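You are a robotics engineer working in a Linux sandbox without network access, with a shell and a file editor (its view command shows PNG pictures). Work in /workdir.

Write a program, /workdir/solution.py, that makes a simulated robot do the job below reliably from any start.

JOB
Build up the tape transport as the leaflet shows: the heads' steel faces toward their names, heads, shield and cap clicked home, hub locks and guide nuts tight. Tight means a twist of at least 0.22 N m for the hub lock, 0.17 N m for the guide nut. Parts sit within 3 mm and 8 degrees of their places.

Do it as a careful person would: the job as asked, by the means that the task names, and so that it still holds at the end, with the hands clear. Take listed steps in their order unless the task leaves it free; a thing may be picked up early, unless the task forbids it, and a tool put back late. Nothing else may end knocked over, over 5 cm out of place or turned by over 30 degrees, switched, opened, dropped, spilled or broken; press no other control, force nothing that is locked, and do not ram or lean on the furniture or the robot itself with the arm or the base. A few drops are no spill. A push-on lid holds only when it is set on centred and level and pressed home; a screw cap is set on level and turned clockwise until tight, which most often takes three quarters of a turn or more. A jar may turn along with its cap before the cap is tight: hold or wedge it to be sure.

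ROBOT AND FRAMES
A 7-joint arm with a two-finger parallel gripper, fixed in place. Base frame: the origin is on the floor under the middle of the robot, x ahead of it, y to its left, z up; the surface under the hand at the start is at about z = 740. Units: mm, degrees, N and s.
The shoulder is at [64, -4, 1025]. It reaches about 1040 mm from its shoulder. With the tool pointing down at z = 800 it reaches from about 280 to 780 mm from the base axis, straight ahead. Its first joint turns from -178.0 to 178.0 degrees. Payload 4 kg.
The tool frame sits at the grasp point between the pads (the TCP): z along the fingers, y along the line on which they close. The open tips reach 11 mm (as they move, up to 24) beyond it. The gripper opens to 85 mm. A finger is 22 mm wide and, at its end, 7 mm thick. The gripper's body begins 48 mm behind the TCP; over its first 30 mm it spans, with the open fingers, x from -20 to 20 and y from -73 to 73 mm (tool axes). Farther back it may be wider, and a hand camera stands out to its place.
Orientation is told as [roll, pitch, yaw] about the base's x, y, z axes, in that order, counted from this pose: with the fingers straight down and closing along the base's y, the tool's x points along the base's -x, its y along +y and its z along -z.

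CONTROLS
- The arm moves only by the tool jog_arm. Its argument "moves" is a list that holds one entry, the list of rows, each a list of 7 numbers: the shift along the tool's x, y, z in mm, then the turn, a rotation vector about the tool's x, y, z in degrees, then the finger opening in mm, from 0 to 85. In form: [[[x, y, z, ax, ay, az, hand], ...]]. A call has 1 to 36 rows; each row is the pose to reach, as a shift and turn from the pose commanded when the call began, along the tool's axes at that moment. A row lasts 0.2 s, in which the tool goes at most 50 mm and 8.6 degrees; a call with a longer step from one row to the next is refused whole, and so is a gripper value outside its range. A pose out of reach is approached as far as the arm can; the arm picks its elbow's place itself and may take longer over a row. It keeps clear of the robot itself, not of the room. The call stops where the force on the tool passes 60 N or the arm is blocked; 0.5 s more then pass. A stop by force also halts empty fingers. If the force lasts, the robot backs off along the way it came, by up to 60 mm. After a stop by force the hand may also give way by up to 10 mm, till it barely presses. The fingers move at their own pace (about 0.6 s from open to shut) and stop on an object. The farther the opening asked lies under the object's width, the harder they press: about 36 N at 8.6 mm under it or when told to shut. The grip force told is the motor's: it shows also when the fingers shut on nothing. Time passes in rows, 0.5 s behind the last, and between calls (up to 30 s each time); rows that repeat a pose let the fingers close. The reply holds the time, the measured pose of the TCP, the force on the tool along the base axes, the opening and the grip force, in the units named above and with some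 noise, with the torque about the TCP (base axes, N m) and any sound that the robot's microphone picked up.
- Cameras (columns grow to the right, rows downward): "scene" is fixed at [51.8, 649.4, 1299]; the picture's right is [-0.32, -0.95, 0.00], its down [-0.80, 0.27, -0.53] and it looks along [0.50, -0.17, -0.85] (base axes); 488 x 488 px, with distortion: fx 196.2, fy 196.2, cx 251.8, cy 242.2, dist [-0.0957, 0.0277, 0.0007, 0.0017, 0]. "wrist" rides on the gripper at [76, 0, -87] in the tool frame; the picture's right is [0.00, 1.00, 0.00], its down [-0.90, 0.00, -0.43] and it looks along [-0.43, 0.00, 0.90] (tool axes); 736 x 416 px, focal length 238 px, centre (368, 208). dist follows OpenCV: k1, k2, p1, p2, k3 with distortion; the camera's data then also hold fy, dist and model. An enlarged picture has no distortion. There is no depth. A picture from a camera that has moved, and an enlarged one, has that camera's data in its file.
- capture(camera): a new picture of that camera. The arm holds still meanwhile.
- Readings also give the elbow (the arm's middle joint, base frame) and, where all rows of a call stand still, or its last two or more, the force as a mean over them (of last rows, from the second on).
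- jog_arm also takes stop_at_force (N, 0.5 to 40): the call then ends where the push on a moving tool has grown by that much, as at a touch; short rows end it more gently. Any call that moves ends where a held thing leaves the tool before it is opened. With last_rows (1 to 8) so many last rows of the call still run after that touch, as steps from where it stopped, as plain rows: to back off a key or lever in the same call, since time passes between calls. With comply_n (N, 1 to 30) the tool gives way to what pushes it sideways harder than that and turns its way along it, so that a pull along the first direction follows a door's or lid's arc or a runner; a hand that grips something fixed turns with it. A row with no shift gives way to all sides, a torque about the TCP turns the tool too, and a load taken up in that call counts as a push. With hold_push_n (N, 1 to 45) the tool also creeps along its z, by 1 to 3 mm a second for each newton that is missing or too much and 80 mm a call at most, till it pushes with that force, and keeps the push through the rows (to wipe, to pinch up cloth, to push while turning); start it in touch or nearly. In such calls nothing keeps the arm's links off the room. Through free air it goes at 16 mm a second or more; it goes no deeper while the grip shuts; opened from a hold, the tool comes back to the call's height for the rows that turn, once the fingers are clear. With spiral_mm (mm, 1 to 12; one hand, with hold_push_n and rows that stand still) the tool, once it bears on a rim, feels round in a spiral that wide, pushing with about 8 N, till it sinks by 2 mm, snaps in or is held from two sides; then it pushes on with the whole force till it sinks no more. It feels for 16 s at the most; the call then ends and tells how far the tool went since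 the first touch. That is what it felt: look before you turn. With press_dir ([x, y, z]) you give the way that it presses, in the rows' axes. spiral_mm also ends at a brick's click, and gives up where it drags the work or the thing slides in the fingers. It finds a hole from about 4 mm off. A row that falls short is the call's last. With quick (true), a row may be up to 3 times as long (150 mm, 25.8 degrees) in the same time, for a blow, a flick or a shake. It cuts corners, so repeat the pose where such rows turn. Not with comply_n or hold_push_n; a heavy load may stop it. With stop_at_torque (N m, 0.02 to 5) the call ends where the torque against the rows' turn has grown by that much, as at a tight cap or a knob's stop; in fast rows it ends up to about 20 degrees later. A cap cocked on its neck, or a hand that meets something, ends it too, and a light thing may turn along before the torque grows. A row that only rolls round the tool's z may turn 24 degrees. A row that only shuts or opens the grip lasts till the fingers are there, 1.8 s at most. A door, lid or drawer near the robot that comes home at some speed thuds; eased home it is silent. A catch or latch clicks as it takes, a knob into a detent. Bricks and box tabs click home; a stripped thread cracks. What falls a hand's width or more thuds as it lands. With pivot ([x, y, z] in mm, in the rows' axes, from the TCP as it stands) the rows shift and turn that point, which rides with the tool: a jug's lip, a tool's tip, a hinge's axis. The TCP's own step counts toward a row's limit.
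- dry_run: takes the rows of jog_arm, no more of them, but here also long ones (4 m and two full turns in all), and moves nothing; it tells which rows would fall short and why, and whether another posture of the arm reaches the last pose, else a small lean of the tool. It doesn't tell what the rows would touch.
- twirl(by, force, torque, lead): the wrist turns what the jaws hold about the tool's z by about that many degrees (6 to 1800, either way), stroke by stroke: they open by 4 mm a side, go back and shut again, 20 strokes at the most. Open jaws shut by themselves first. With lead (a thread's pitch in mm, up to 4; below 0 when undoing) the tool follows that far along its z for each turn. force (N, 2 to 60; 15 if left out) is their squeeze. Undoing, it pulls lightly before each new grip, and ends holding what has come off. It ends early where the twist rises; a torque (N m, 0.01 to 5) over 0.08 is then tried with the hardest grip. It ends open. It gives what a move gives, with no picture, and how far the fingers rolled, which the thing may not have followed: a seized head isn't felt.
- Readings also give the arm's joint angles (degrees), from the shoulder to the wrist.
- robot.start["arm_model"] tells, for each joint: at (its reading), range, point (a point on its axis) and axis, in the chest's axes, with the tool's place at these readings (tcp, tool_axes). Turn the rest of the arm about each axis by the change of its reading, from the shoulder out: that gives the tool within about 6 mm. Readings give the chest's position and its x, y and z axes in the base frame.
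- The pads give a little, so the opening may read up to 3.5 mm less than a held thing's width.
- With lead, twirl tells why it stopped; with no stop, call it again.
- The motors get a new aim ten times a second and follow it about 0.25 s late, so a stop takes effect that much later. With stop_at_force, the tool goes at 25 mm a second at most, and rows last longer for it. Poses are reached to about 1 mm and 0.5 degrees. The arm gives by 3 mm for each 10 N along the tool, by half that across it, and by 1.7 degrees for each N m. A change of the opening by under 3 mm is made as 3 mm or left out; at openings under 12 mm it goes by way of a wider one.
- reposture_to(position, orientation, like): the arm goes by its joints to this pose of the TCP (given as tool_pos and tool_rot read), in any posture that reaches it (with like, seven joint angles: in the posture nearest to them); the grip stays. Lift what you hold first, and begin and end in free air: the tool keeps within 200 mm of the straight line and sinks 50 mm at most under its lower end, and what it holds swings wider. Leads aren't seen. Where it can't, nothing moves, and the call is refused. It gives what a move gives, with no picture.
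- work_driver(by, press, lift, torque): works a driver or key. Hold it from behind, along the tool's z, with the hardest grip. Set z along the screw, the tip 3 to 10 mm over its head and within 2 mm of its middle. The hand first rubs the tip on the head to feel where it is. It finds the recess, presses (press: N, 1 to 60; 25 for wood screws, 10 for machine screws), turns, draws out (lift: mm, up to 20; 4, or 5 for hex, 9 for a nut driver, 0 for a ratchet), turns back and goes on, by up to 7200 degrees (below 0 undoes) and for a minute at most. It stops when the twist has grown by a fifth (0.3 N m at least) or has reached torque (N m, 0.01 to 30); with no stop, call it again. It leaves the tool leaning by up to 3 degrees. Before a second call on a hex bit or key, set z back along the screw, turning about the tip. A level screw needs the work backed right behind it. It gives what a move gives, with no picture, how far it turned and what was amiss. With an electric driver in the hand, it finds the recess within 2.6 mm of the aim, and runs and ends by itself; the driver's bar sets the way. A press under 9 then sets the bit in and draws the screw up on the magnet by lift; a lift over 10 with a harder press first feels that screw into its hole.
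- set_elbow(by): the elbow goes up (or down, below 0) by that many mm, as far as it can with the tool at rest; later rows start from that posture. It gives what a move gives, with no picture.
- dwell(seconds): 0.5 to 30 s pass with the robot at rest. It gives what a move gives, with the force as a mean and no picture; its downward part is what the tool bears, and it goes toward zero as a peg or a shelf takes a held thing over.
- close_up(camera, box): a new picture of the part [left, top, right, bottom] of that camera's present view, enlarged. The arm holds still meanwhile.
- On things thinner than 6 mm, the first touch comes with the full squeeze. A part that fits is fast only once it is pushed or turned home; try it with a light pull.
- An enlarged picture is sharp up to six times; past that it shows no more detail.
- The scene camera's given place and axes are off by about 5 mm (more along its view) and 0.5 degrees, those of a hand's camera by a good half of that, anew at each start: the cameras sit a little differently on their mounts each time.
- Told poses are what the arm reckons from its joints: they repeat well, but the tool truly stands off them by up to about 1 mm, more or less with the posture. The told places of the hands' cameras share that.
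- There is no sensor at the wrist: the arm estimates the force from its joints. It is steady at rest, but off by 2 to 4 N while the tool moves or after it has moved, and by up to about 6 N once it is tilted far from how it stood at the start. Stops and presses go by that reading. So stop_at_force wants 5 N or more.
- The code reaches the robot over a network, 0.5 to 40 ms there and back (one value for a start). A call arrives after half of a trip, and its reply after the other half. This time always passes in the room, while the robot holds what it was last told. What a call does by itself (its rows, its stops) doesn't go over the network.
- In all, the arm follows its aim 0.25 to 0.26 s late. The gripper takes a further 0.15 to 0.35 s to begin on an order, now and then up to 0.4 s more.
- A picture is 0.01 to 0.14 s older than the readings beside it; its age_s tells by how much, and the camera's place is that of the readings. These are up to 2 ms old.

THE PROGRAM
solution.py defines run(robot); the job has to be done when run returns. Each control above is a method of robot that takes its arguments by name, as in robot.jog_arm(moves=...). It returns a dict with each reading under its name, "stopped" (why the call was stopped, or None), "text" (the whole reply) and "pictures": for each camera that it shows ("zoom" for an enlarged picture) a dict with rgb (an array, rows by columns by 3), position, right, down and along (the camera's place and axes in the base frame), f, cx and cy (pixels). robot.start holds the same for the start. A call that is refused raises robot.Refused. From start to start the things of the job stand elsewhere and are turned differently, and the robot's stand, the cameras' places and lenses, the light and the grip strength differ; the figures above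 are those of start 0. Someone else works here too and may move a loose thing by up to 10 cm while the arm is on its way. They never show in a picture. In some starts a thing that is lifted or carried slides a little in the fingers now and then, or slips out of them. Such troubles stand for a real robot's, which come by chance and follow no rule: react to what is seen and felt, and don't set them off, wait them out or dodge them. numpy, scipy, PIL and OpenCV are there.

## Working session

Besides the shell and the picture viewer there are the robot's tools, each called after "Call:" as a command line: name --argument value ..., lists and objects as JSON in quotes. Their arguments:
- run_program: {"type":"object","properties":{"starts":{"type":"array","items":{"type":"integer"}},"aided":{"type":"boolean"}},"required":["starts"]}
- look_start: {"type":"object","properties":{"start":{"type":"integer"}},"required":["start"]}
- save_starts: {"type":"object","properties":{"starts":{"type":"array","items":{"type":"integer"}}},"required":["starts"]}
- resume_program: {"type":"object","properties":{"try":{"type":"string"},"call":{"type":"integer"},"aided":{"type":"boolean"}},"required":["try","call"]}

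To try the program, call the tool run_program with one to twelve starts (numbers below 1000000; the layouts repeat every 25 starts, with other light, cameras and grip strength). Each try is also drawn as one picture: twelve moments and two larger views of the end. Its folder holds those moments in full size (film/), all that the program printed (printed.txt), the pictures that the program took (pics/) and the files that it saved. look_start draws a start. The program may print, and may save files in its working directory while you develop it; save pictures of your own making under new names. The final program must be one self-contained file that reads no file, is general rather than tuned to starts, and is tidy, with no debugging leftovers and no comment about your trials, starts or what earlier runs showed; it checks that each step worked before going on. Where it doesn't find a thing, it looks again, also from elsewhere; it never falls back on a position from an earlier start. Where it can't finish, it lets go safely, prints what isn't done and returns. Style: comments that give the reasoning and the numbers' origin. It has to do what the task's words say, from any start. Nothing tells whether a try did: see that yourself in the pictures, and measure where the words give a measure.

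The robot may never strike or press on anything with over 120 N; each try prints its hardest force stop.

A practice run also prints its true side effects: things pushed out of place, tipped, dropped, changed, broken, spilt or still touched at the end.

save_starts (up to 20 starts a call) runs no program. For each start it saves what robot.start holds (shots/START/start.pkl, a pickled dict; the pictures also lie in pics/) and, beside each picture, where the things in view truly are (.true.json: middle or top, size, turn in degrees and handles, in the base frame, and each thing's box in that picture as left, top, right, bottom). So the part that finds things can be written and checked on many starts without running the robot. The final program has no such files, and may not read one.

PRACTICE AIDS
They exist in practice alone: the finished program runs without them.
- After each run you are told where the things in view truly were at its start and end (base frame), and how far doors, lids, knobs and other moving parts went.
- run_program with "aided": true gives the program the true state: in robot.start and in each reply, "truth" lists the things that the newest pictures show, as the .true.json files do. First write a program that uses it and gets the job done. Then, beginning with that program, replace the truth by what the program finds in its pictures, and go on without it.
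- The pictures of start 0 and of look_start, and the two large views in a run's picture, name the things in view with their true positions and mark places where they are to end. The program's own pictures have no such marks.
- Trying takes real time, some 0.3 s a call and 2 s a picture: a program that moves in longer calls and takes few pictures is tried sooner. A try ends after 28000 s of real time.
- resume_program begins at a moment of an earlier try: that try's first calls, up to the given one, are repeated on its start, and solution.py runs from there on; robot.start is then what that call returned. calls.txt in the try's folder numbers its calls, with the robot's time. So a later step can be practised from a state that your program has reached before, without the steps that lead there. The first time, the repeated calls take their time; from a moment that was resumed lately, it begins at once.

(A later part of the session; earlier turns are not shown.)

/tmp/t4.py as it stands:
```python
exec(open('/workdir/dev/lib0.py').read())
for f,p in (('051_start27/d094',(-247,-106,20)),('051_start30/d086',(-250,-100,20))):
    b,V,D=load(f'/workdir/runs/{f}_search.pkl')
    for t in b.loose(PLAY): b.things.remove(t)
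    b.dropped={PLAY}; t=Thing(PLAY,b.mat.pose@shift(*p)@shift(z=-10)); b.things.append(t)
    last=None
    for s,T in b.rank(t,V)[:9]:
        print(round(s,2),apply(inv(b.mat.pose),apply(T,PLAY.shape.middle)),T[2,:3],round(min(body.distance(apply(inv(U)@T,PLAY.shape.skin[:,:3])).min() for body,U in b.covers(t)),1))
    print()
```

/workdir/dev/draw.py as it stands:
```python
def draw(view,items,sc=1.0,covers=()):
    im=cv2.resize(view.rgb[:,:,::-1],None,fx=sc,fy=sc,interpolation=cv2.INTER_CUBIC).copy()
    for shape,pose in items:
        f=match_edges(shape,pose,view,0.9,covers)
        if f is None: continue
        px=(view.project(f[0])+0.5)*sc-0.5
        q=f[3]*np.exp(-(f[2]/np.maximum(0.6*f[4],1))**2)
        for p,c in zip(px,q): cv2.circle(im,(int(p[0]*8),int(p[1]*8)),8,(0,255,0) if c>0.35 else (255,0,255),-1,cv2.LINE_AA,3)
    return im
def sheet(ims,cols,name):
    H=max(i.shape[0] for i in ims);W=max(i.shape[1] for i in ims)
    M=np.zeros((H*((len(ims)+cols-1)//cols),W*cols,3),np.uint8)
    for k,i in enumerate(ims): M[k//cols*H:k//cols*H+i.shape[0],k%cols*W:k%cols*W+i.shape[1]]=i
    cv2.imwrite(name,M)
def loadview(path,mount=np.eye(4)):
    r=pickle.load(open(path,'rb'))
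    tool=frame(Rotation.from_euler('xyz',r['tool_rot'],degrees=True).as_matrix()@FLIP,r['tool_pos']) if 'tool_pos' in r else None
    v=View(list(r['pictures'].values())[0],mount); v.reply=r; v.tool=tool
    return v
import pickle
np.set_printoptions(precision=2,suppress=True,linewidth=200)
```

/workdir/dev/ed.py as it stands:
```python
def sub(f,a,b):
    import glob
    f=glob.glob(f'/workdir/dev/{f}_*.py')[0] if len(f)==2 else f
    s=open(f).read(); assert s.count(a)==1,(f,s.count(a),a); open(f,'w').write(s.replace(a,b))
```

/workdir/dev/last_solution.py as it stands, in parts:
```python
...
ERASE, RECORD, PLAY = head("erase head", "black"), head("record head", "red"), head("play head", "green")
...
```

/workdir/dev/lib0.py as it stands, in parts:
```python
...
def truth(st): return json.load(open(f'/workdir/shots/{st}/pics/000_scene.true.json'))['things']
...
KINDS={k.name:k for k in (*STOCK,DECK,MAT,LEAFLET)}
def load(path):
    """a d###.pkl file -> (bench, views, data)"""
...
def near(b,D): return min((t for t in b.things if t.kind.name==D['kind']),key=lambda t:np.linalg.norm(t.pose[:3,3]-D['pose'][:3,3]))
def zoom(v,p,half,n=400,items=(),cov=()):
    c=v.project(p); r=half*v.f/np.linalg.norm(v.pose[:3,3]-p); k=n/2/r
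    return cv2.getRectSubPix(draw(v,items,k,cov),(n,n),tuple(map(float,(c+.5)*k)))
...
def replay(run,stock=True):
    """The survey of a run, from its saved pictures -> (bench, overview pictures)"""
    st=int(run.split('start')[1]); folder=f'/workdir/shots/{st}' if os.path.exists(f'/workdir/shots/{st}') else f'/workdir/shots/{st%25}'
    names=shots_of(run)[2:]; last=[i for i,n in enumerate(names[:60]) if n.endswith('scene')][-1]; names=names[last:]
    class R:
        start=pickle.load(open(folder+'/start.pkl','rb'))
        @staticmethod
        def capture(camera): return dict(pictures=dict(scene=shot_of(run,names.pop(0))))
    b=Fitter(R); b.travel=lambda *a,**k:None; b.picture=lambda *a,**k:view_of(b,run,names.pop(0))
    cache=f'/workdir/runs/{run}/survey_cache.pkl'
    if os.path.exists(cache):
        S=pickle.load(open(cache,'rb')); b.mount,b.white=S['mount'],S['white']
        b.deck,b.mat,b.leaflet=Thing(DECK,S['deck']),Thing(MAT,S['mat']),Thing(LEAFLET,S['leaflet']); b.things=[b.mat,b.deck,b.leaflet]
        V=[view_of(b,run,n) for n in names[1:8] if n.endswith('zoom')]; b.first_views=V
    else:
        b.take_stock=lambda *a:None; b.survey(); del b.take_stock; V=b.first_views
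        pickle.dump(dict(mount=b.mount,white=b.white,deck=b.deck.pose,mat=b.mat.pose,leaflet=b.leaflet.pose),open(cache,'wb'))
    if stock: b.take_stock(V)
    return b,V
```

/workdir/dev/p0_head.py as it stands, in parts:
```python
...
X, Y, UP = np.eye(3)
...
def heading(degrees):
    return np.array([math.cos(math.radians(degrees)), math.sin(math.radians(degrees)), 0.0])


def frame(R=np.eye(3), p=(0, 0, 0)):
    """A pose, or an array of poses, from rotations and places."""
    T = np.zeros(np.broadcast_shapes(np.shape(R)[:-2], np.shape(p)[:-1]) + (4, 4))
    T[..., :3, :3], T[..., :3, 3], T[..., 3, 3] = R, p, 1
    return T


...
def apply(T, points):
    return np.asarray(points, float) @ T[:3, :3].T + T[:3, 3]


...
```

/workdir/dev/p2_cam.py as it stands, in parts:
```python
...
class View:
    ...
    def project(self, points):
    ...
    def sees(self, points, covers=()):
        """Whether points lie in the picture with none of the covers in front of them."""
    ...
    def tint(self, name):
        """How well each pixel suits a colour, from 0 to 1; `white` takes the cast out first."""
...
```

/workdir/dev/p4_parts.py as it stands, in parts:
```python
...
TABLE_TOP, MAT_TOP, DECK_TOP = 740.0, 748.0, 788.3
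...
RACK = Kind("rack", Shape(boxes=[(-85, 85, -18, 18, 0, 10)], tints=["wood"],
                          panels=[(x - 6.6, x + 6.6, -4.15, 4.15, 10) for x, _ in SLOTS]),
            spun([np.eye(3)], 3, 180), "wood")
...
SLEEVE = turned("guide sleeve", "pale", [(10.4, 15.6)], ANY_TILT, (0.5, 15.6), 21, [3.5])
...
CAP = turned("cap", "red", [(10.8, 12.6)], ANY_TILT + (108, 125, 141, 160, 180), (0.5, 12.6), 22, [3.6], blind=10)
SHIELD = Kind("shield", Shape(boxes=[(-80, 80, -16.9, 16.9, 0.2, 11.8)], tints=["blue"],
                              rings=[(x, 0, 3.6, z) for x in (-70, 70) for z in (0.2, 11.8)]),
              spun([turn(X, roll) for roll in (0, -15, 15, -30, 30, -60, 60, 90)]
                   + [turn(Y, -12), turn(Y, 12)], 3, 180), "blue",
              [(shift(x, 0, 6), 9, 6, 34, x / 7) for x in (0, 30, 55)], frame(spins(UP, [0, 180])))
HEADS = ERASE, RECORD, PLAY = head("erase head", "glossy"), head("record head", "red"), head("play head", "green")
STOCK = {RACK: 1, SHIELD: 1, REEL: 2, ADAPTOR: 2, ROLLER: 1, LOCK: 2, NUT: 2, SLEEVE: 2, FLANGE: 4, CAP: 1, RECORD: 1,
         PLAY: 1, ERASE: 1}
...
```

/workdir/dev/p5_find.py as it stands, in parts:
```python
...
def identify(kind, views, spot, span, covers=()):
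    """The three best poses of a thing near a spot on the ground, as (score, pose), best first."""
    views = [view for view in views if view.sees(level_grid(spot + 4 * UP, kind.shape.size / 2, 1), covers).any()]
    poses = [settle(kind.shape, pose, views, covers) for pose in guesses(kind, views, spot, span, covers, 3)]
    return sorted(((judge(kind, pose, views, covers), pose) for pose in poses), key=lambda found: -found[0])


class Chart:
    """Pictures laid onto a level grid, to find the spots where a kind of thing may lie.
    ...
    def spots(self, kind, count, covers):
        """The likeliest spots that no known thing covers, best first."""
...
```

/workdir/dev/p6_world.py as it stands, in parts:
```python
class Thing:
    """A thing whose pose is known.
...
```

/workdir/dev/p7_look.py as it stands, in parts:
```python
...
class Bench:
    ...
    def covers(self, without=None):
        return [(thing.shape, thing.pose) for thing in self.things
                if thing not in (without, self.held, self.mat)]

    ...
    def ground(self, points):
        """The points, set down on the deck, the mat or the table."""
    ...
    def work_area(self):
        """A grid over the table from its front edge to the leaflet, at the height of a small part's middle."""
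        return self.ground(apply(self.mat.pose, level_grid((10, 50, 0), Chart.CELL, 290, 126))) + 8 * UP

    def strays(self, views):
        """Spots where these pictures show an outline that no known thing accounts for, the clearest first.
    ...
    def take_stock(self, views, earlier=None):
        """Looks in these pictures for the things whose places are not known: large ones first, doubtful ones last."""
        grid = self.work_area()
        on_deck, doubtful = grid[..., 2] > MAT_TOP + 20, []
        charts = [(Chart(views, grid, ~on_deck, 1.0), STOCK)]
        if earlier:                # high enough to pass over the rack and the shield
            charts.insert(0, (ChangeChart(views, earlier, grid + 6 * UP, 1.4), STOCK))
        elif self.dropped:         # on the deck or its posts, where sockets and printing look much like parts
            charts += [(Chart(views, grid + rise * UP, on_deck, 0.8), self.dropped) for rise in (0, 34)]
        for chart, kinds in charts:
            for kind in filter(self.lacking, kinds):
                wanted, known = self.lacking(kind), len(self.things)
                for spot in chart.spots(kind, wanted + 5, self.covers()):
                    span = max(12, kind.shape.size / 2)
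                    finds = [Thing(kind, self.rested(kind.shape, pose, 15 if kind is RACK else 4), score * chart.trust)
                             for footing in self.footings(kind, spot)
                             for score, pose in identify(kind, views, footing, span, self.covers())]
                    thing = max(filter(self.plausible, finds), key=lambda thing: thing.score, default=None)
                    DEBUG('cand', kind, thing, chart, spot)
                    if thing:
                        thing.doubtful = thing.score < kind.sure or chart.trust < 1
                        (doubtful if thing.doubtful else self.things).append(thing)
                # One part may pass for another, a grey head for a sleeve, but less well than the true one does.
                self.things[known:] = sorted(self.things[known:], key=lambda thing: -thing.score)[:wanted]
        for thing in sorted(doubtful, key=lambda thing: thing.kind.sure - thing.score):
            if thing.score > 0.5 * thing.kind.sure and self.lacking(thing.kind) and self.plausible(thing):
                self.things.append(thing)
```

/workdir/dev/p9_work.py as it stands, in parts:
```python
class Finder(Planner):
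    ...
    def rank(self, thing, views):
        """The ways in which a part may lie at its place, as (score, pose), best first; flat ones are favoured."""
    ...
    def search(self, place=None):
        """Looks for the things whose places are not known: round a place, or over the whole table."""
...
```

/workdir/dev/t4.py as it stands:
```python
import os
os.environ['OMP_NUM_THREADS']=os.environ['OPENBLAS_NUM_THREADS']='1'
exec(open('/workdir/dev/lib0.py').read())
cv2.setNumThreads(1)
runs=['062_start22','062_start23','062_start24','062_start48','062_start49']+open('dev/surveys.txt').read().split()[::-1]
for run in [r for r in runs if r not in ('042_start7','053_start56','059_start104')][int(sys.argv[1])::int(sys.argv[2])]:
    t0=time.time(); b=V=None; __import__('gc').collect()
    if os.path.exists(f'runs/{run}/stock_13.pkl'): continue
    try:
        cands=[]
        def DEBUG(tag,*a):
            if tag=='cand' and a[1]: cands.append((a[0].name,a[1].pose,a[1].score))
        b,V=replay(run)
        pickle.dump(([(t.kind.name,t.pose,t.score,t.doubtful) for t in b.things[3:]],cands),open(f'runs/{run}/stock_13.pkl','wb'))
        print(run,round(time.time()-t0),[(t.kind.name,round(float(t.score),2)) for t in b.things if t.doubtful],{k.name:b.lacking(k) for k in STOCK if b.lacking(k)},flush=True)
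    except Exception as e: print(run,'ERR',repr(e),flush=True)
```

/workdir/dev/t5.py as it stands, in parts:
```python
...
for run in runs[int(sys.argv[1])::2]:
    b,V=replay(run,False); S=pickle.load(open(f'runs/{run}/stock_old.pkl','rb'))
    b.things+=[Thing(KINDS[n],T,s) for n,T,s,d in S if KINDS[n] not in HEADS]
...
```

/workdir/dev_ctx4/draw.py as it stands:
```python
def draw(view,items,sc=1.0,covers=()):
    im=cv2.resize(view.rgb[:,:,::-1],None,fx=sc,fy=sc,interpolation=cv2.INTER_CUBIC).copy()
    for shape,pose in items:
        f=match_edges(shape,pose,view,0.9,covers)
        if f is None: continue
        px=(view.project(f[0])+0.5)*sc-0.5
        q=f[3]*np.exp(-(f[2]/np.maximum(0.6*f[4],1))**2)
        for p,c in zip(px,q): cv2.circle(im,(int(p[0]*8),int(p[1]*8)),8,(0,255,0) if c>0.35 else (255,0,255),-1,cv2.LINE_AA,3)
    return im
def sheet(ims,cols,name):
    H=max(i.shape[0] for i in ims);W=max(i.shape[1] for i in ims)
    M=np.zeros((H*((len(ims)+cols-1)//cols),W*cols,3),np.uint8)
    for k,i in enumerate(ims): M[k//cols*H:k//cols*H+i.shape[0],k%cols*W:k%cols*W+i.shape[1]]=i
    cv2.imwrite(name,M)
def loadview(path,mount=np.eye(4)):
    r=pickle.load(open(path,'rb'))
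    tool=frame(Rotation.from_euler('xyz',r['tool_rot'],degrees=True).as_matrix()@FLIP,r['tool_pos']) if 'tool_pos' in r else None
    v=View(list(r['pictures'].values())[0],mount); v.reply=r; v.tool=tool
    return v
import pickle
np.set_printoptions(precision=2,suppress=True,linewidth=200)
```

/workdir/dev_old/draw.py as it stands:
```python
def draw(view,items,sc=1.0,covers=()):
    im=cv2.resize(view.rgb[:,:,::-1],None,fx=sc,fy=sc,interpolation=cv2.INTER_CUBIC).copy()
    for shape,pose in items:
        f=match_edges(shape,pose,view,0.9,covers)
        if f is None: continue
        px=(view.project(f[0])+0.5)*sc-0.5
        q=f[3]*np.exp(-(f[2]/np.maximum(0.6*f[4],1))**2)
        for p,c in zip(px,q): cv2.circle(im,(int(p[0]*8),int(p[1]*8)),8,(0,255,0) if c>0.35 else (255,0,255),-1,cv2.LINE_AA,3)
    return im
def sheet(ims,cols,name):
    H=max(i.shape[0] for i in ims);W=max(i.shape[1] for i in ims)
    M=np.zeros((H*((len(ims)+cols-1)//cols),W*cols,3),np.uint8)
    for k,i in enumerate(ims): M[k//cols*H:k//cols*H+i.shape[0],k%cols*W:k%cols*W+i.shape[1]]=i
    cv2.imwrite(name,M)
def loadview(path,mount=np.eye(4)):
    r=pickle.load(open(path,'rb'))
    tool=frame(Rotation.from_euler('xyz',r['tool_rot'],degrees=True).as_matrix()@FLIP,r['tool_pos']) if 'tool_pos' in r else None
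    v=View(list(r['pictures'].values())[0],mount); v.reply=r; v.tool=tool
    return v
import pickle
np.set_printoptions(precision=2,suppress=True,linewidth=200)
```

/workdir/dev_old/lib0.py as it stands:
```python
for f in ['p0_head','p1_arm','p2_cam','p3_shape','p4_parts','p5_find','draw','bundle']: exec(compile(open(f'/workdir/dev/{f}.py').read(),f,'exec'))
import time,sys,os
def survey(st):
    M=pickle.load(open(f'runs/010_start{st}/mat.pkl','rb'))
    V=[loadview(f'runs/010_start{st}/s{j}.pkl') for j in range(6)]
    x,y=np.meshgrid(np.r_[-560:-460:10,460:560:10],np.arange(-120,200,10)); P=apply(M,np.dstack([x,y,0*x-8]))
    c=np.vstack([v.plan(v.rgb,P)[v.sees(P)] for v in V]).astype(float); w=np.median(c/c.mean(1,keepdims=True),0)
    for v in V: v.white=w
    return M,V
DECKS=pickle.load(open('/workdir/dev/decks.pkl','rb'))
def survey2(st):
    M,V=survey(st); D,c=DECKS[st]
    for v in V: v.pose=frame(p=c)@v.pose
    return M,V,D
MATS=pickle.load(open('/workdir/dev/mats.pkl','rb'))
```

View /workdir/view/a.png

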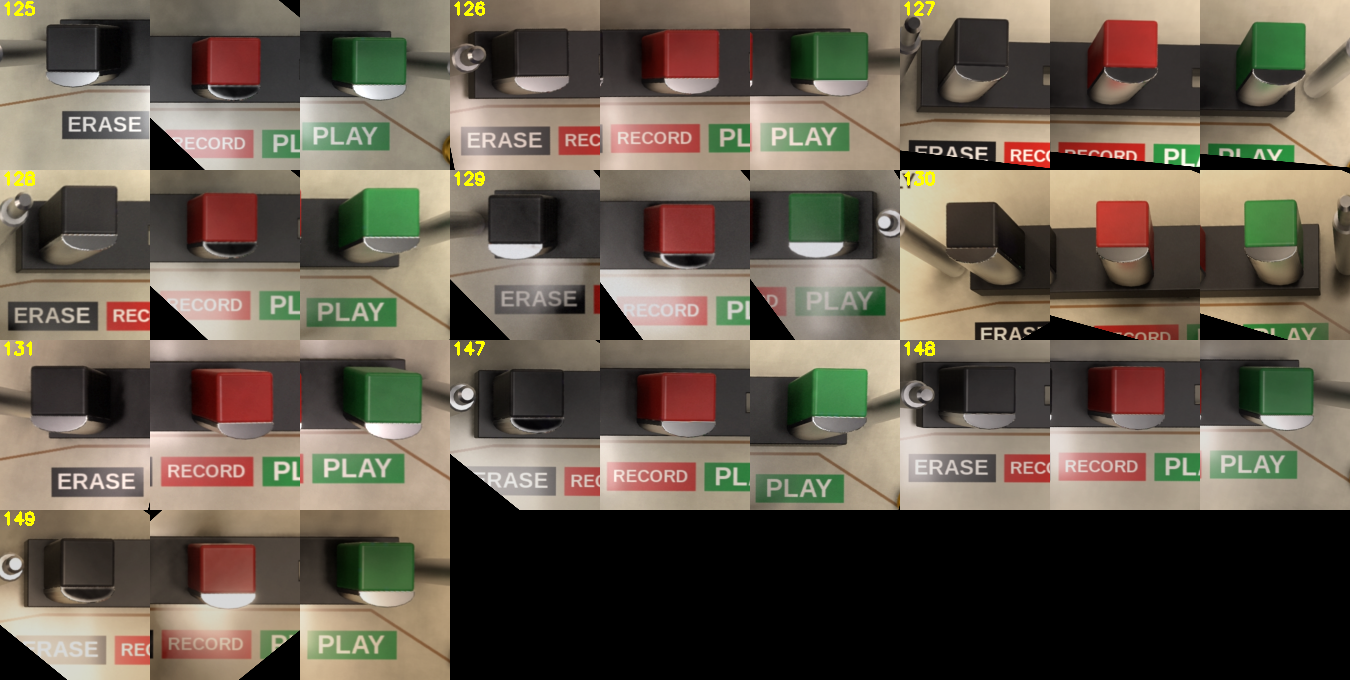

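```bash
cd /workdir; cat > dev/t7.py <<'EOF'
exec(open('/workdir/dev/lib0.py').read())
import collections
L=collections.defaultdict(list)
for f in sorted(glob.glob('runs/*/stock_13.pkl')):
    run=f.split('/')[1]; L[int(run.split('start')[1])%25].append((run,*pickle.load(open(f,'rb'))))
mid=lambda n,T:apply(T,KINDS[n].shape.middle)
stats=collections.defaultdict(lambda:([],[]))
for lay in sorted(L):
    T=[(t['name'],np.array(t['centre'])) for t in truth(lay)]
    good=collections.defaultdict(list)
    for n,c in T: good[n].append(c)
    for k in (*HEADS,CAP,SHIELD,RACK):
        P=[(s,mid(n,p)) for run,S,C in L[lay] for n,p,s,d in S if n==k.name]
        if P: good[k.name]=[max(P,key=lambda a:a[0])[1]]
    for run,S,C in L[lay]:
        ok=lambda n,p:any(np.linalg.norm((mid(n,p)-c)[:2])<12 for c in good[n])
        bad=[(n,round(float(s),2),'doubt' if d else 'SURE',mid(n,p).round()) for n,p,s,d in S if not ok(n,p)]
        lack={k.name:STOCK[k]-sum(n==k.name for n,*_ in S) for k in STOCK if STOCK[k]-sum(n==k.name for n,*_ in S)}
        if bad or lack: print(lay,run,bad,lack)
        for n,p,s in C: stats[n][0 if ok(n,p) else 1].append(s)
print(sum(map(len,L.values())),'surveys')
for n,(a,b) in stats.items(): print(n,'true',np.percentile(a,[0,2,10,50]).round(2),'false',np.sort(b)[-4:].round(2))
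EOF
python3 dev/t7.py; pgrep -f t4.py
```

```text
5 055_start55 [('guide sleeve', 0.68, 'SURE', array([184., 466., 759.])), ('erase head', 0.28, 'doubt', array([904., 140., 755.]))] {}
5 056_start80 [('guide sleeve', 0.72, 'SURE', array([185., 465., 759.]))] {'erase head': 1}
5 060_start105 [('guide sleeve', 0.69, 'SURE', array([185., 466., 759.]))] {}
6 059_start106 [] {'erase head': 1}
12 053_start62 [] {'hub lock': 1}
18 053_start68 [('guide sleeve', 0.71, 'SURE', array([744.,  43., 748.]))] {}
23 062_start23 [] {'play head': 1}
23 062_start48 [] {'play head': 1}
24 062_start24 [] {'play head': 1}
24 062_start49 [] {'play head': 1}
46 surveys
rack true [0.02 0.23 0.72 0.81] false [0.29 0.31 0.36 0.36]
shield true [0.21 0.22 0.38 0.7 ] false [0.33 0.36 0.4  0.45]
reel table true [0.5  0.55 0.67 0.75] false [0.28 0.28 0.28 0.3 ]
hub adaptor true [0.42 0.47 0.52 0.6 ] false [0.18 0.19 0.21 0.22]
pinch roller true [0.49 0.61 0.68 0.77] false [0.38 0.4  0.4  0.46]
hub lock true [0.17 0.51 0.65 0.74] false [0.11 0.12 0.14 0.14]
guide nut true [0.47 0.59 0.67 0.74] false [0.37 0.37 0.37 0.43]
guide sleeve true [0.38 0.48 0.56 0.69] false [0.68 0.69 0.71 0.72]
guide flange true [0.5  0.53 0.6  0.74] false [0.43 0.44 0.44 0.47]
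cap true [0.14 0.18 0.32 0.56] false [0.45 0.47 0.5  0.58]
record head true [0.07 0.18 0.29 0.46] false [0.33 0.37 0.39 0.41]
play head true [0.   0.06 0.16 0.49] false [0.3  0.33 0.35 0.38]
erase head true [0.16 0.18 0.29 0.52] false [0.35 0.36 0.51 0.51]
11934
```

```bash
cd /workdir; pkill -f t4.py; head -30 runs/063_start130/log.txt | grep -v slot | cut -c1-200; cat > dev/x.py <<'EOF'
exec(open('/workdir/dev/lib0.py').read())
rows=[]
for run,p in (('056_start80',(185,465,759)),('060_start105',(185,465,759)),('053_start68',(744,43,748)),('062_start22',(134,632,758)),('059_start106',None)):
    S,C=pickle.load(open(f'runs/{run}/stock_13.pkl','rb')); b,V=replay(run,False)
    print(run,[(n[:9],round(float(s),2),apply(T,KINDS[n].shape.middle).round()) for n,T,s in C if n in('guide sleeve','erase head') and s>0.3])
    if os.path.exists(f'runs/{run}/stock_old.pkl'): print('   old',[(n[:9],round(float(s),2),apply(T,KINDS[n].shape.middle).round()) for n,T,s,d in pickle.load(open(f'runs/{run}/stock_old.pkl','rb')) if n in('guide sleeve','erase head')])
    if p is None: continue
    p=np.array(p,float); vs=[v for v in V if v.sees(p[None])[0]][:2]
    rows+= [zoom(v,p,35,200) for v in (vs*2)[:2]]
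cv2.imwrite('view/a.png',np.hstack(rows))
EOF
python3 dev/x.py
```

```text
deck [ 452.    343.71  784.31   -1.65   -0.67 -127.56] mount [ 0.01  1.96 -0.45  0.11  0.17  0.08] 0.70 t=73 call=32 F=[-0.9 -0.3  1.7] w=85.1 
  DONE t=73 call=32 F=[-0.9 -0.3  1.7] w=85.1  0.0 22:52:31 {}
  locate 0.65 [-0.12 -0.41 -0.08 -0.    0.   -0.06] d002_locate
play head inspect 2 0.61 rival 0.37 (was 0.47) [163.62 561.09 757.9 ] moved [ 6.33  5.03 -4.85] up [ 1. -0. -0.] d003_inspect t=121 call=40 F=[0.4 0.5 1.1] w=85.1 
record head inspect 2 0.58 rival 0.50 (was 0.43) [195.34 351.54 757.9 ] moved [ 0.03  0.2  -0.02] up [ 1. -0. -0.] d004_inspect t=134 call=44 F=[-0.2  0.8  0.6] w=85.1 
record head inspect 4 0.65 rival 0.40 (was 0.43) [195.37 351.39 757.89] moved [-0.02 -0.03 -0.03] up [ 1.  0. -0.] d005_inspect t=157 call=52 F=[-0.5  0.5 -0.7] w=85.1 
cap inspect 2 0.67 rival 0.00 (was 0.48) [569.82  51.72 748.21] moved [-0.14  1.05 -1.2 ] up [ 0. -0.  1.] d006_inspect t=175 call=56 F=[0.7 0.  0.5] w=85.1 
erase head inspect 2 0.16 rival 0.16 (was 0.28) [282.1  752.37 743.45] moved [ -1.72 -11.45  -4.95] up [-0.07  0.56  0.83] d007_inspect t=187 call=60 F=[ 0.1 -0.6  1.2] w=85.1 
  search; lacking {'erase head': 1} d008_search
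  review guide sleeve 0.19 0.7 [ 1.   -1.11 -2.98]
  review guide flange 0.84 0.74 [ 0.02  0.18 -0.62]
  review guide flange 0.81 0.74 [-0.17  0.19 -0.61]
  review record head 0.52 0.65 [-0.28  0.3   0.39]
  search; lacking {} d009_search
  DONE t=213 call=68 F=[0.  0.2 0.4] w=85.1  0.0 22:55:34 {}
reel table inspect 2 0.75 rival 0.00 (was 0.77) [706.88 191.4  748.16] moved [ 0.41  0.18 -0.04] up [-0.  0.  1.] d010_inspect t=231 call=72 F=[ 0.9 -0.4  1.3] w=85.1 
  plan c=0.5 lean 0/1 t=32 open=47 to deck hold [  0.    0.   31.3   0.  180.    0. ]
  last 0.77/0.74 [ 0.12  0.18 -0.03] d011_last
  down [ 0.18 -0.04  0.04  0.26 -0.06 -0.  ] t=240 call=76 F=[0.  0.4 2.6] w=47.1 
  grip 32 t=242 call=77 F=[ 0.1 -0.2  2.7] w=31.9  26.9
SETBACK the reel table slipped out t=243 call=78 F=[-0.4  0.8 -0.1] w=23.2 stopped in row 5: the held thing left the tool; the commanded pose is now t [707.5 192.1 805. ] 
  review guide flange 0.8 0.75 [ 0.62  0.55 -1.94]
  search; lacking {} d012_search
reel table inspect 2 0.73 rival 0.00 (was 0.76) [706.54 192.65 748.17] moved [ 0.16  0.32 -0.04] up [-0.    0.01  1.  ] d013_inspect t=262 call=87 F=[ 0.5 -0.9  1. ] w=85.1 
  plan c=0.5 lean 0/1 t=32 open=47 to deck hold [  0.    0.   31.3   0.  180.    0. ]
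  last 0.76/0.73 [ 0.03 -0.31 -0.02] d014_last
  down [-0.15  0.33  0.15 -0.07  0.08 -0.07] t=272 call=91 F=[0.2 0.7 2.2] w=47.1 
056_start80 [('guide sle', 0.69, array([900., 135., 748.])), ('guide sle', 0.67, array([208., 437., 756.])), ('guide sle', 0.72, array([185., 465., 759.]))]
   old [('guide sle', 0.69, array([900., 135., 748.])), ('guide sle', 0.67, array([208., 437., 756.])), ('erase hea', 0.35, array([182., 467., 760.]))]
060_start105 [('guide sle', 0.61, array([208., 438., 756.])), ('guide sle', 0.71, array([902., 136., 748.])), ('guide sle', 0.69, array([185., 466., 759.]))]
   old [('guide sle', 0.61, array([208., 438., 756.])), ('guide sle', 0.71, array([902., 136., 748.])), ('erase hea', 0.35, array([181., 466., 763.]))]
053_start68 [('guide sle', 0.71, array([744.,  43., 748.])), ('guide sle', 0.63, array([  2., 595., 761.])), ('guide sle', 0.32, array([183., 608., 759.])), ('erase hea', 0.32, array([143., 394., 758.])), ('erase hea', 0.45, array([184., 612., 762.])), ('erase hea', 0.57, array([185., 605., 758.]))]
   old [('guide sle', 0.71, array([744.,  43., 748.])), ('guide sle', 0.63, array([  2., 595., 761.])), ('erase hea', 0.3, array([182., 606., 762.]))]
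062_start22 [('guide sle', 0.91, array([ 33., 644., 758.])), ('guide sle', 0.59, array([597., 194., 756.])), ('guide sle', 0.53, array([130., 635., 759.])), ('erase hea', 0.52, array([131., 632., 762.]))]
059_start106 [('guide sle', 0.57, array([268., 424., 756.])), ('guide sle', 0.54, array([826., -52., 752.])), ('guide sle', 0.33, array([518.,  -6., 751.])), ('erase hea', 0.34, array([822., -50., 754.]))]
   old [('erase hea', 0.55, array([103., 558., 752.])), ('guide sle', 0.57, array([268., 424., 756.])), ('guide sle', 0.54, array([826., -52., 752.]))]
```

View /workdir/view/a.png

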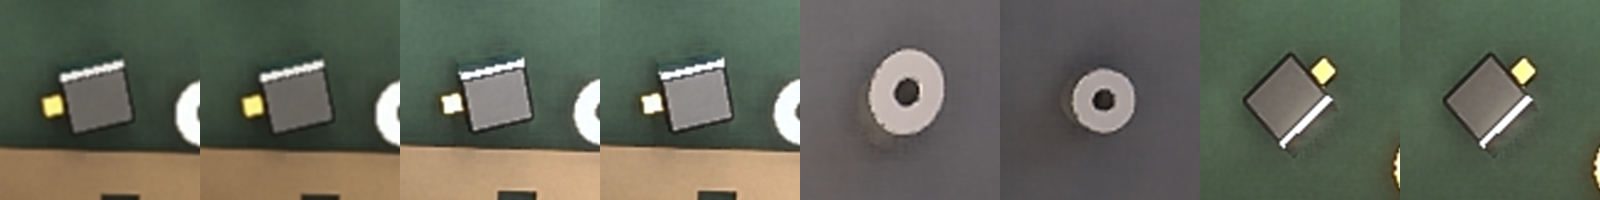

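```bash
cd /workdir; head -24 runs/063_start131/log.txt | grep -v slot | cut -c1-170 | head -12; cat > dev/x.py <<'EOF'
exec(open('/workdir/dev/lib0.py').read())
import re,gc
for run in ('056_start80','060_start105','062_start22'):
    S,C=pickle.load(open(f'runs/{run}/stock_13.pkl','rb')); print(run,[(round(float(s),2),T[2,2].round(2)) for n,T,s in C if n=='guide sleeve'])
for log in sorted(glob.glob('runs/06[23]_start*/log.txt')):
    out=[]
    for l in [l for l in open(log) if l.startswith('erase head inspect 2') and float(l.split()[4])>0.4][:2]:
        b,V,D=load(os.path.dirname(log)+'/'+re.search(r'd\d+_inspect',l)[0]+'.pkl'); t=near(b,D); b.things.remove(t)
        s=Thing(SLEEVE,frame(np.eye(3),b.ground(t.middle))); b.things.append(s)
        sc,pose=b.rank(s,V)[0]; out.append((l.split()[4],round(float(sc),2),float(pose[2,2].round(2))))
    print(log.split('/')[1],out); gc.collect()
EOF
python3 dev/x.py
```

```text
  JOINTS [  27.84   24.73    0.     87.12    0.16   68.02 -139.4 ] [63.5, 32.9, 58.5, 88.6, -28.6, 74.6, -113.0] (np.float64(0.7606647238595187), 0.2084522093413816)
  JOINTS [ 35.99  25.18   0.    86.52  -0.07  68.08 132.34] [7.5, 32.7, -46.6, 85.3, 24.3, 72.2, 111.4] (np.float64(0.5779523308210935), 0.2643868106211735)
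deck [495.1  268.77 788.28  -0.01  -0.04 -44.99] mount [-0.71 -1.57  7.8   0.26  0.07  0.15] 0.67 t=71 call=30 F=[-0.4  1.  -1. ] w=85.2 
  DONE t=71 call=30 F=[-0.4  1.  -1. ] w=85.2  0.0 22:52:04 {}
  locate 0.81 [ 0.22 -0.18  0.06 -0.    0.    0.03] d002_locate
guide sleeve inspect 2 0.89 rival 0.00 (was 0.55) [267.9 423.8 748.2] moved [-1.5   0.58 -1.42] up [-0. -0.  1.] d003_inspect t=119 call=38 F=[0.6 2.8 1.9] w=85.2 
guide flange inspect 2 0.78 rival 0.00 (was 0.48) [521.81  -1.47 745.59] moved [-0.26  0.16 -0.24] up [0.23 0.25 0.94] d004_inspect t=132 call=44 F=[-2.2  0.  -1.2] w=85.
cap inspect 2 0.58 rival 0.37 (was 0.43) [593.66 -72.11 750.99] moved [ 1.05  0.64 -0.45] up [0.82 0.57 0.  ] d005_inspect t=141 call=48 F=[-0.4  0.6  0.4] w=85.2 
record head inspect 2 0.65 rival 0.57 (was 0.29) [346.5  177.87 760.32] moved [3.69 0.91 1.21] up [ 0.83  0.   -0.56] d006_inspect t=151 call=52 F=[ 1.3  1.5 -0.9] w=85.2
  JOINTS [ 31.83  22.05   0.   125.67  -0.24  32.13 129.77] [-7.8, 34.1, -55.0, 124.3, 42.4, 42.7, 85.7] (np.float64(0.4280147570971553), 0.2112498287380926)
record head inspect 4 0.60 rival 0.49 (was 0.29) [346.57 177.81 760.4 ] moved [3.74 0.87 1.25] up [ 0.83 -0.   -0.56] d007_inspect t=173 call=58 F=[ 0.4  0.  -2.5] w=85.2
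  JOINTS [  30.63   21.92    0.    125.77    0.41   32.25 -139.38] [72.3, 30.7, 57.6, 127.2, -39.6, 42.3, -95.7] (np.float64(0.5209497926727357), 0.2597406323483443)
056_start80 [(0.69, np.float64(1.0)), (0.67, np.float64(1.0)), (0.23, np.float64(0.87)), (0.23, np.float64(0.89)), (0.72, np.float64(-0.0)), (0.2, np.float64(0.95)), (0.27, np.float64(0.95))]
060_start105 [(0.61, np.float64(1.0)), (0.71, np.float64(1.0)), (0.23, np.float64(0.88)), (0.19, np.float64(0.97)), (0.69, np.float64(-0.0)), (0.21, np.float64(0.0)), (0.25, np.float64(0.94))]
062_start22 [(0.91, np.float64(0.97)), (0.59, np.float64(1.0)), (0.28, np.float64(0.81)), (0.24, np.float64(0.97)), (0.2, np.float64(0.92)), (0.53, np.float64(0.0)), (0.22, np.float64(0.28))]
062_start22 [('0.69', 0.15, 0.0)]
062_start23 [('0.63', 0.19, 0.0)]
062_start24 [('0.65', 0.24, -0.0), ('0.58', 0.12, 0.46)]
062_start48 [('0.62', 0.18, 0.37)]
062_start49 [('0.69', 0.16, 0.0)]
063_start125 [('0.70', 0.15, 0.29), ('0.71', 0.22, 0.32)]
063_start126 [('0.73', 0.19, 0.52), ('0.67', 0.18, 0.2)]
063_start127 [('0.63', 0.19, 0.39), ('0.68', 0.19, 0.24)]
063_start128 [('0.54', 0.13, 0.33), ('0.55', 0.18, 0.1)]
063_start129 [('0.57', 0.14, 0.0), ('0.52', 0.13, 0.0)]
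063_start130 [('0.54', 0.23, -0.0), ('0.59', 0.17, -0.0)]
063_start131 [('0.73', 0.16, 0.44)]
063_start147 [('0.60', 0.14, 0.01)]
063_start148 [('0.67', 0.22, -0.1)]
063_start149 [('0.68', 0.37, 0.0)]
```

```bash
cd /workdir; cat > dev/k.py <<'EOF'
exec(open('/workdir/dev/lib0.py').read())
run='059_start106'
S,C=pickle.load(open(f'runs/{run}/stock_13.pkl','rb')); b,V=replay(run,False)
print([(n,round(float(s),2),apply(T,KINDS[n].shape.middle).round()) for n,T,s in C if np.linalg.norm(apply(T,KINDS[n].shape.middle)-(103,558,752))<40])
for n,T,s,d in S:
    if not d: b.things.append(Thing(KINDS[n],T,s))
grid=b.work_area(); ch=Chart(V,grid,~(grid[...,2]>MAT_TOP+20),1.0)
print(np.array(ch.spots(ERASE,14,b.covers())).round())
print([round(float(s),2) for s,_ in identify(ERASE,V,b.ground(np.array([103,558,752.])),12,b.covers())])
p=np.array([103,558,752.]); vs=[v for v in V if v.sees(p[None])[0]][:2]
cv2.imwrite('view/a.png',np.hstack([zoom(v,p,60,300) for v in vs]))
print(np.array(b.strays(V)).round())
EOF
python3 dev/k.py; sed -n 82,106p dev/p2*.py; sed -n 1,14p dev/p2*.py
```

```text
[('hub adaptor', 0.08, array([128., 552., 781.])), ('pinch roller', 0.4, array([101., 559., 760.])), ('guide flange', 0.27, array([104., 548., 756.]))]
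[[357. 165. 748.]
 [587. -66. 748.]
 [520.  -3. 748.]
 [266. 423. 756.]
 [601. -83. 748.]
 [825. -49. 748.]
 [118. 559. 748.]
 [340. 185. 748.]
 [576. -86. 748.]
 [345. 147. 748.]
 [539. -15. 748.]
 [508.  16. 748.]
 [305. 737. 748.]
 [ 94. 555. 748.]]
[0.55, 0.54, 0.53]
[[ 356.  170.  748.]
 [ 590.  -75.  748.]
 [ 315.  738.  748.]
 [ 266.  423.  756.]
 [ 823.  -50.  748.]
 [ 520.    0.  748.]
 [1000.  169.  748.]]
    def tint(self, name):
        """How well each pixel suits a colour, from 0 to 1; `white` takes the cast out first."""
        if self.tints is None:
            image = blur(self.rgb.astype(np.float32), 1.0) / self.white.astype(np.float32)
            hue, value = cv2.cvtColor(image, cv2.COLOR_RGB2HSV)[..., 0], image.max(2)
            chroma = value - image.min(2)
            small = cv2.resize(value, None, fx=0.1, fy=0.1, interpolation=cv2.INTER_AREA).clip(0, 255)
            level = cv2.resize(cv2.medianBlur(small.astype(np.uint8), 31), value.shape[::-1]) + np.float32(5)
            rich = chroma / (value + 15)
            # The heads are glossy. A mirrored lamp adds white: that leaves a green one's chroma as it is,
            # and turns a black one grey, up to one and a half times as bright as its surroundings.
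            vivid = np.maximum(rich, 0.9 * chroma / level)
            self.tints = {key: np.exp(-(((hue - middle + 180) % 360 - 180) / width) ** 4)
                          * ramp(vivid if key == "green" else rich, low, low + 0.14)
                          for key, (middle, width, low) in HUES.items()}
            self.tints["black"] = ramp(value / level, 0.85, 0.55) * ramp(chroma / level, 0.16, 0.08)
            self.tints["glossy"] = np.maximum(self.tints["black"], ramp(rich, 0.13, 0.07) * ramp(value / level, 2, 1.5))
            self.tints["steel"] = ramp(rich, 0.28, 0.18)           # mirrors the room: dark or bright
            self.tints["pale"] = self.tints["steel"] * ramp(value / level, 0.7, 1.05)
            self.tints["brass"] = np.maximum(self.tints["brass"], ramp(value - chroma / 2, 195, 220))    # or glare
            self.tints["bright"] = ramp(rich, 0.45, 0.3) * ramp(value / np.percentile(level, 20), 1.2, 1.6)
            self.tints = {key: np.uint8(255 * tint) for key, tint in self.tints.items()}
        return self.tints[name] / np.float32(255)


# The colours of the things: middle and half width of the hue (degrees), and the least saturation.
# The mat is green too, but its saturation stays under 0.24.
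HUES = {"red": (-2, 15, 0.28), "orange": (21, 12, 0.36), "wood": (28, 14, 0.22), "brass": (51, 21, 0.26),
        "green": (130, 28, 0.22), "blue": (220, 22, 0.14)}


def ramp(value, none, full):
    return np.clip((value - none) / (full - none), 0, 1)


def blur(image, sigma):
    return cv2.GaussianBlur(image, (0, 0), sigma)
```

```bash
cd /workdir; pgrep -fa t4.py; cat > dev/x.py <<'EOF'
exec(open('/workdir/dev/ed.py').read())
sub('p7','''chart.spots(kind, wanted + 5, self.covers())''','''chart.spots(kind, wanted + 7, self.covers())''')
sub('p7','''                    if thing:
                        thing.doubtful =''','''                    if thing:
                        if kind is SLEEVE and abs(thing.pose[2, 2]) < 0.5:
                            thing.score *= 0.7       # on its side it is a grey oblong, like the erase head in a glare
                        thing.doubtful =''')
sub('p7','''                # One part may pass for another, a grey head for a sleeve, but less well than the true one does.
''','''                # One part may pass for another, but less well than the true one does.
''')
EOF
python3 dev/x.py; grep -n "def take_stock" -A34 dev/p7*.py; rm -f runs/*/stock_13.pkl
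python3 - <<'EOF'
s=open('/workdir/dev/t4.py').read()
s=s.replace("runs=['062_start22','062_start23','062_start24','062_start48','062_start49']+","runs=['062_start22','056_start80','060_start105','055_start55','059_start106','053_start62','063_start130','063_start131','063_start147','063_start148','063_start149']+")
s=s.replace("[r for r in runs if r not in","[r for r in dict.fromkeys(runs) if r not in")
open('/workdir/dev/t4.py','w').write(s)
EOF
nohup python3 dev/t4.py 0 2 > view/t4_0.txt 2>&1 &
nohup python3 dev/t4.py 1 2 > view/t4_1.txt 2>&1 &
sleep 540; cat view/t4_?.txt
```

```text
229:    def take_stock(self, views, earlier=None):
230-        """Looks in these pictures for the things whose places are not known: large ones first, doubtful ones last."""
231-        grid = self.work_area()
232-        on_deck, doubtful = grid[..., 2] > MAT_TOP + 20, []
233-        charts = [(Chart(views, grid, ~on_deck, 1.0), STOCK)]
234-        if earlier:                # high enough to pass over the rack and the shield
235-            charts.insert(0, (ChangeChart(views, earlier, grid + 6 * UP, 1.4), STOCK))
236-        elif self.dropped:         # on the deck or its posts, where sockets and printing look much like parts
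237-            charts += [(Chart(views, grid + rise * UP, on_deck, 0.8), self.dropped) for rise in (0, 34)]
238-        for chart, kinds in charts:
239-            for kind in filter(self.lacking, kinds):
240-                wanted, known = self.lacking(kind), len(self.things)
241-                for spot in chart.spots(kind, wanted + 7, self.covers()):
242-                    span = max(12, kind.shape.size / 2)
243-                    finds = [Thing(kind, self.rested(kind.shape, pose, 15 if kind is RACK else 4), score * chart.trust)
244-                             for footing in self.footings(kind, spot)
245-                             for score, pose in identify(kind, views, footing, span, self.covers())]
246-                    thing = max(filter(self.plausible, finds), key=lambda thing: thing.score, default=None)
247-                    DEBUG('cand', kind, thing, chart, spot)
248-                    if thing:
249-                        if kind is SLEEVE and abs(thing.pose[2, 2]) < 0.5:
250-                            thing.score *= 0.7       # on its side it is a grey oblong, like the erase head in a glare
251-                        thing.doubtful = thing.score < kind.sure or chart.trust < 1
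252-                        (doubtful if thing.doubtful else self.things).append(thing)
253-                # One part may pass for another, but less well than the true one does.
254-                self.things[known:] = sorted(self.things[known:], key=lambda thing: -thing.score)[:wanted]
255-        for thing in sorted(doubtful, key=lambda thing: thing.kind.sure - thing.score):
256-            if thing.score > 0.5 * thing.kind.sure and self.lacking(thing.kind) and self.plausible(thing):
257-                self.things.append(thing)
258-
259-
062_start22 57 [] {}
060_start105 65 [('cap', 0.55), ('record head', 0.45)] {}
059_start106 62 [('guide sleeve', 0.57), ('guide flange', 0.56), ('record head', 0.34), ('cap', 0.44), ('guide sleeve', 0.38)] {}
063_start130 126 [('guide sleeve', 0.58), ('record head', 0.43), ('cap', 0.48)] {}
063_start147 116 [('guide sleeve', 0.57)] {}
056_start80 60 [] {}
055_start55 61 [] {}
053_start62 70 [('cap', 0.56), ('guide sleeve', 0.55)] {'hub lock': 1}
063_start131 118 [('guide sleeve', 0.54), ('guide flange', 0.49), ('cap', 0.47), ('guide sleeve', 0.43), ('record head', 0.28)] {}
063_start148 109 [('record head', 0.44)] {'play head': 1}
059_start120 61 [('cap', 0.54)] {}
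059_start113 60 [('hub lock', 0.54)] {}
```

```bash
cd /workdir; cat > dev/x.py <<'EOF'
exec(open('/workdir/dev/ed.py').read())
sub('p7','''                        if kind is SLEEVE and abs(thing.pose[2, 2]) < 0.5:
                            thing.score *= 0.7       # on its side it is a grey oblong, like the erase head in a glare
''','')
sub('p7','''                    thing = max(filter(self.plausible, finds)''','''                    for find in finds:       # on its side a sleeve is a grey oblong, like the erase head in a glare
                        find.score *= 0.7 if kind is SLEEVE and abs(find.pose[2, 2]) < 0.5 else 1
                    thing = max(filter(self.plausible, finds)''')
EOF
python3 dev/x.py; cat > dev/k.py <<'EOF'
exec(open('/workdir/dev/lib0.py').read())
run='053_start62'
S,C=pickle.load(open(f'runs/{run}/stock_13.pkl','rb')); b,V=replay(run,False)
P=[np.array(t['centre']) for t in truth(12) if t['name']=='hub lock']; print(P)
print([(round(float(s),2),apply(T,KINDS[n].shape.middle).round()) for n,T,s in C if n=='hub lock'])
print('old',[(round(float(s),2),apply(T,KINDS[n].shape.middle).round()) for n,T,s,d in pickle.load(open(f'runs/{run}/stock_old.pkl','rb')) if n=='hub lock'])
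for n,T,s,d in S: b.things.append(Thing(KINDS[n],T,s))
print(np.array(b.strays(V)).round())
cv2.imwrite('view/a.png',np.hstack([zoom(v,p,60,250) for p in P for v in [v for v in V if v.sees(p[None])[0]][:2]]))
EOF
python3 dev/k.py; python3 dev/t7.py
```

```text
[array([501., 488., 756.]), array([ 435., -193.,  756.])]
[(0.63, array([501., 487., 756.])), (0.17, array([ 435., -194.,  758.]))]
old [(0.63, array([501., 487., 756.]))]
[[ 696.  594.  748.]
 [ 435. -192.  756.]
 [ 734.  508.  748.]
 [ 777. -288.  748.]
 [ 775. -384.  748.]
 [ 311. -450.  748.]
 [ 333. -294.  756.]]
12 053_start62 [] {'hub lock': 1}
23 063_start148 [] {'play head': 1}
24 063_start149 [] {'play head': 1}
13 surveys
rack true [0.02 0.19 0.68 0.77] false [0.09 0.21 0.29 0.36]
shield true [0.4  0.4  0.42 0.69] false [0.19 0.2  0.24 0.25]
reel table true [0.54 0.59 0.67 0.75] false [0.27 0.28 0.28 0.31]
hub adaptor true [0.55 0.55 0.57 0.6 ] false [0.09 0.1  0.1  0.21]
pinch roller true [0.62 0.64 0.72 0.8 ] false [0.31 0.34 0.37 0.4 ]
hub lock true [0.17 0.36 0.65 0.72] false [0.11 0.12 0.12 0.14]
guide nut true [0.6  0.61 0.66 0.75] false [0.35 0.36 0.36 0.37]
guide sleeve true [0.54 0.54 0.56 0.66] false [0.68 0.69 0.7  0.72]
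guide flange true [0.49 0.5  0.66 0.75] false [0.34 0.35 0.36 0.41]
cap true [0.32 0.33 0.37 0.55] false [0.4  0.4  0.42 0.48]
record head true [0.14 0.17 0.24 0.33] false [0.27 0.28 0.29 0.32]
play head true [0.11 0.14 0.29 0.52] false [0.17 0.17 0.19 0.29]
erase head true [0.37 0.37 0.42 0.52] false [0.29 0.3  0.34 0.34]
```

View /workdir/view/a.png

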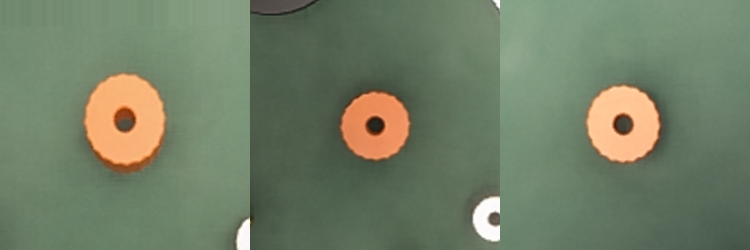

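```bash
cd /workdir; cat > dev/k.py <<'EOF'
exec(open('/workdir/dev/lib0.py').read())
import gc
rows=[]
for run in open('dev/surveys.txt').read().split()+['063_start147','063_start148','063_start149','063_start130','063_start131']:
    if not os.path.exists(f'runs/{run}/survey_cache.pkl') or run in ('042_start7','053_start56','059_start104'): continue
    b,V=replay(run,False); lay=int(run.split('start')[1])%25
    for t in truth(lay):
        if t['name'] not in ('hub lock','guide nut'): continue
        h,r=(8,11) if t['name']=='hub lock' else (6.5,8)
        if abs(t['centre'][2]-748-h)>0.7 and abs(t['centre'][2]-740-h)>0.7: continue
        P=np.array([np.array(t['centre'])+r*heading(a)+h*UP for a in range(0,360,30)])
        for v in V:
            if v.sees(P).all():
                px=v.project(P).round().astype(int); raw=np.median(v.rgb[px[:,1],px[:,0]],0); c=(raw/v.white).astype(np.float32)
                hue=cv2.cvtColor(c[None,None],cv2.COLOR_RGB2HSV)[0,0,0]; rich=np.ptp(c)/(c.max()+15)
                rows.append((t['name'],run,*raw,hue,rich,float(np.median(v.tint('orange' if h==8 else 'brass')[px[:,1],px[:,0]]))))
    del b,V; gc.collect()
for n in ('hub lock','guide nut'):
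    R=[r for r in rows if r[0]==n]; A=np.array([r[2:] for r in R],float); print(n,len(R),'hue',np.percentile(A[:,3],[0,2,10,50,90,98,100]),'rich',np.percentile(A[:,4],[0,2,10,50,90,100]),'tint',np.percentile(A[:,5],[0,2,5,10,50]))
    for r in sorted(R,key=lambda r:r[-1])[:10]: print('  ',r[1],np.array(r[2:]))
EOF
python3 dev/k.py
```

```text
hub lock 276 hue [18.79 19.31 20.44 22.85 26.25 29.9  35.98] rich [0.29 0.41 0.49 0.63 0.71 0.75] tint [0.   0.1  0.64 0.88 1.  ]
   053_start62 [255.   195.5  146.5   29.36   0.32   0.  ]
   056_start76 [255.   194.   147.    33.05   0.29   0.  ]
   059_start113 [254.5  188.   132.    26.67   0.35   0.  ]
   051_start33 [255.   204.   127.    35.98   0.4    0.02]
   045_start29 [255.   171.5  120.    26.91   0.36   0.04]
   051_start33 [254.5  197.   120.5   33.93   0.43   0.08]
   056_start76 [254.   179.   114.    33.74   0.43   0.13]
   053_start62 [249.   178.5  120.    29.46   0.42   0.33]
   051_start30 [254.5  174.5   94.    32.49   0.51   0.39]
   043_start13 [247.   177.5  133.5   22.74   0.41   0.43]
guide nut 212 hue [ 40.5   40.79  41.4   44.07  89.35 198.39 225.06] rich [0.02 0.05 0.13 0.67 0.69 0.69] tint [0.24 0.5  0.7  0.83 0.98]
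   058_start5 [231.   220.5  134.    67.48   0.31   0.24]
   059_start112 [224.   225.   161.    90.52   0.17   0.33]
   045_start31 [225.   224.5  153.    61.22   0.3    0.34]
   045_start37 [254.5  254.   140.5   71.78   0.39   0.47]
   056_start80 [240.5  242.   162.5   71.16   0.26   0.49]
   059_start112 [218.   220.   192.   180.43   0.09   0.51]
   045_start34 [254.   252.   147.5   75.11   0.34   0.55]
   043_start10 [255.   247.5  144.5   70.96   0.34   0.56]
   060_start108 [244.   249.   160.5   60.39   0.34   0.59]
   045_start29 [253.   220.   120.5   62.45   0.37   0.64]
```

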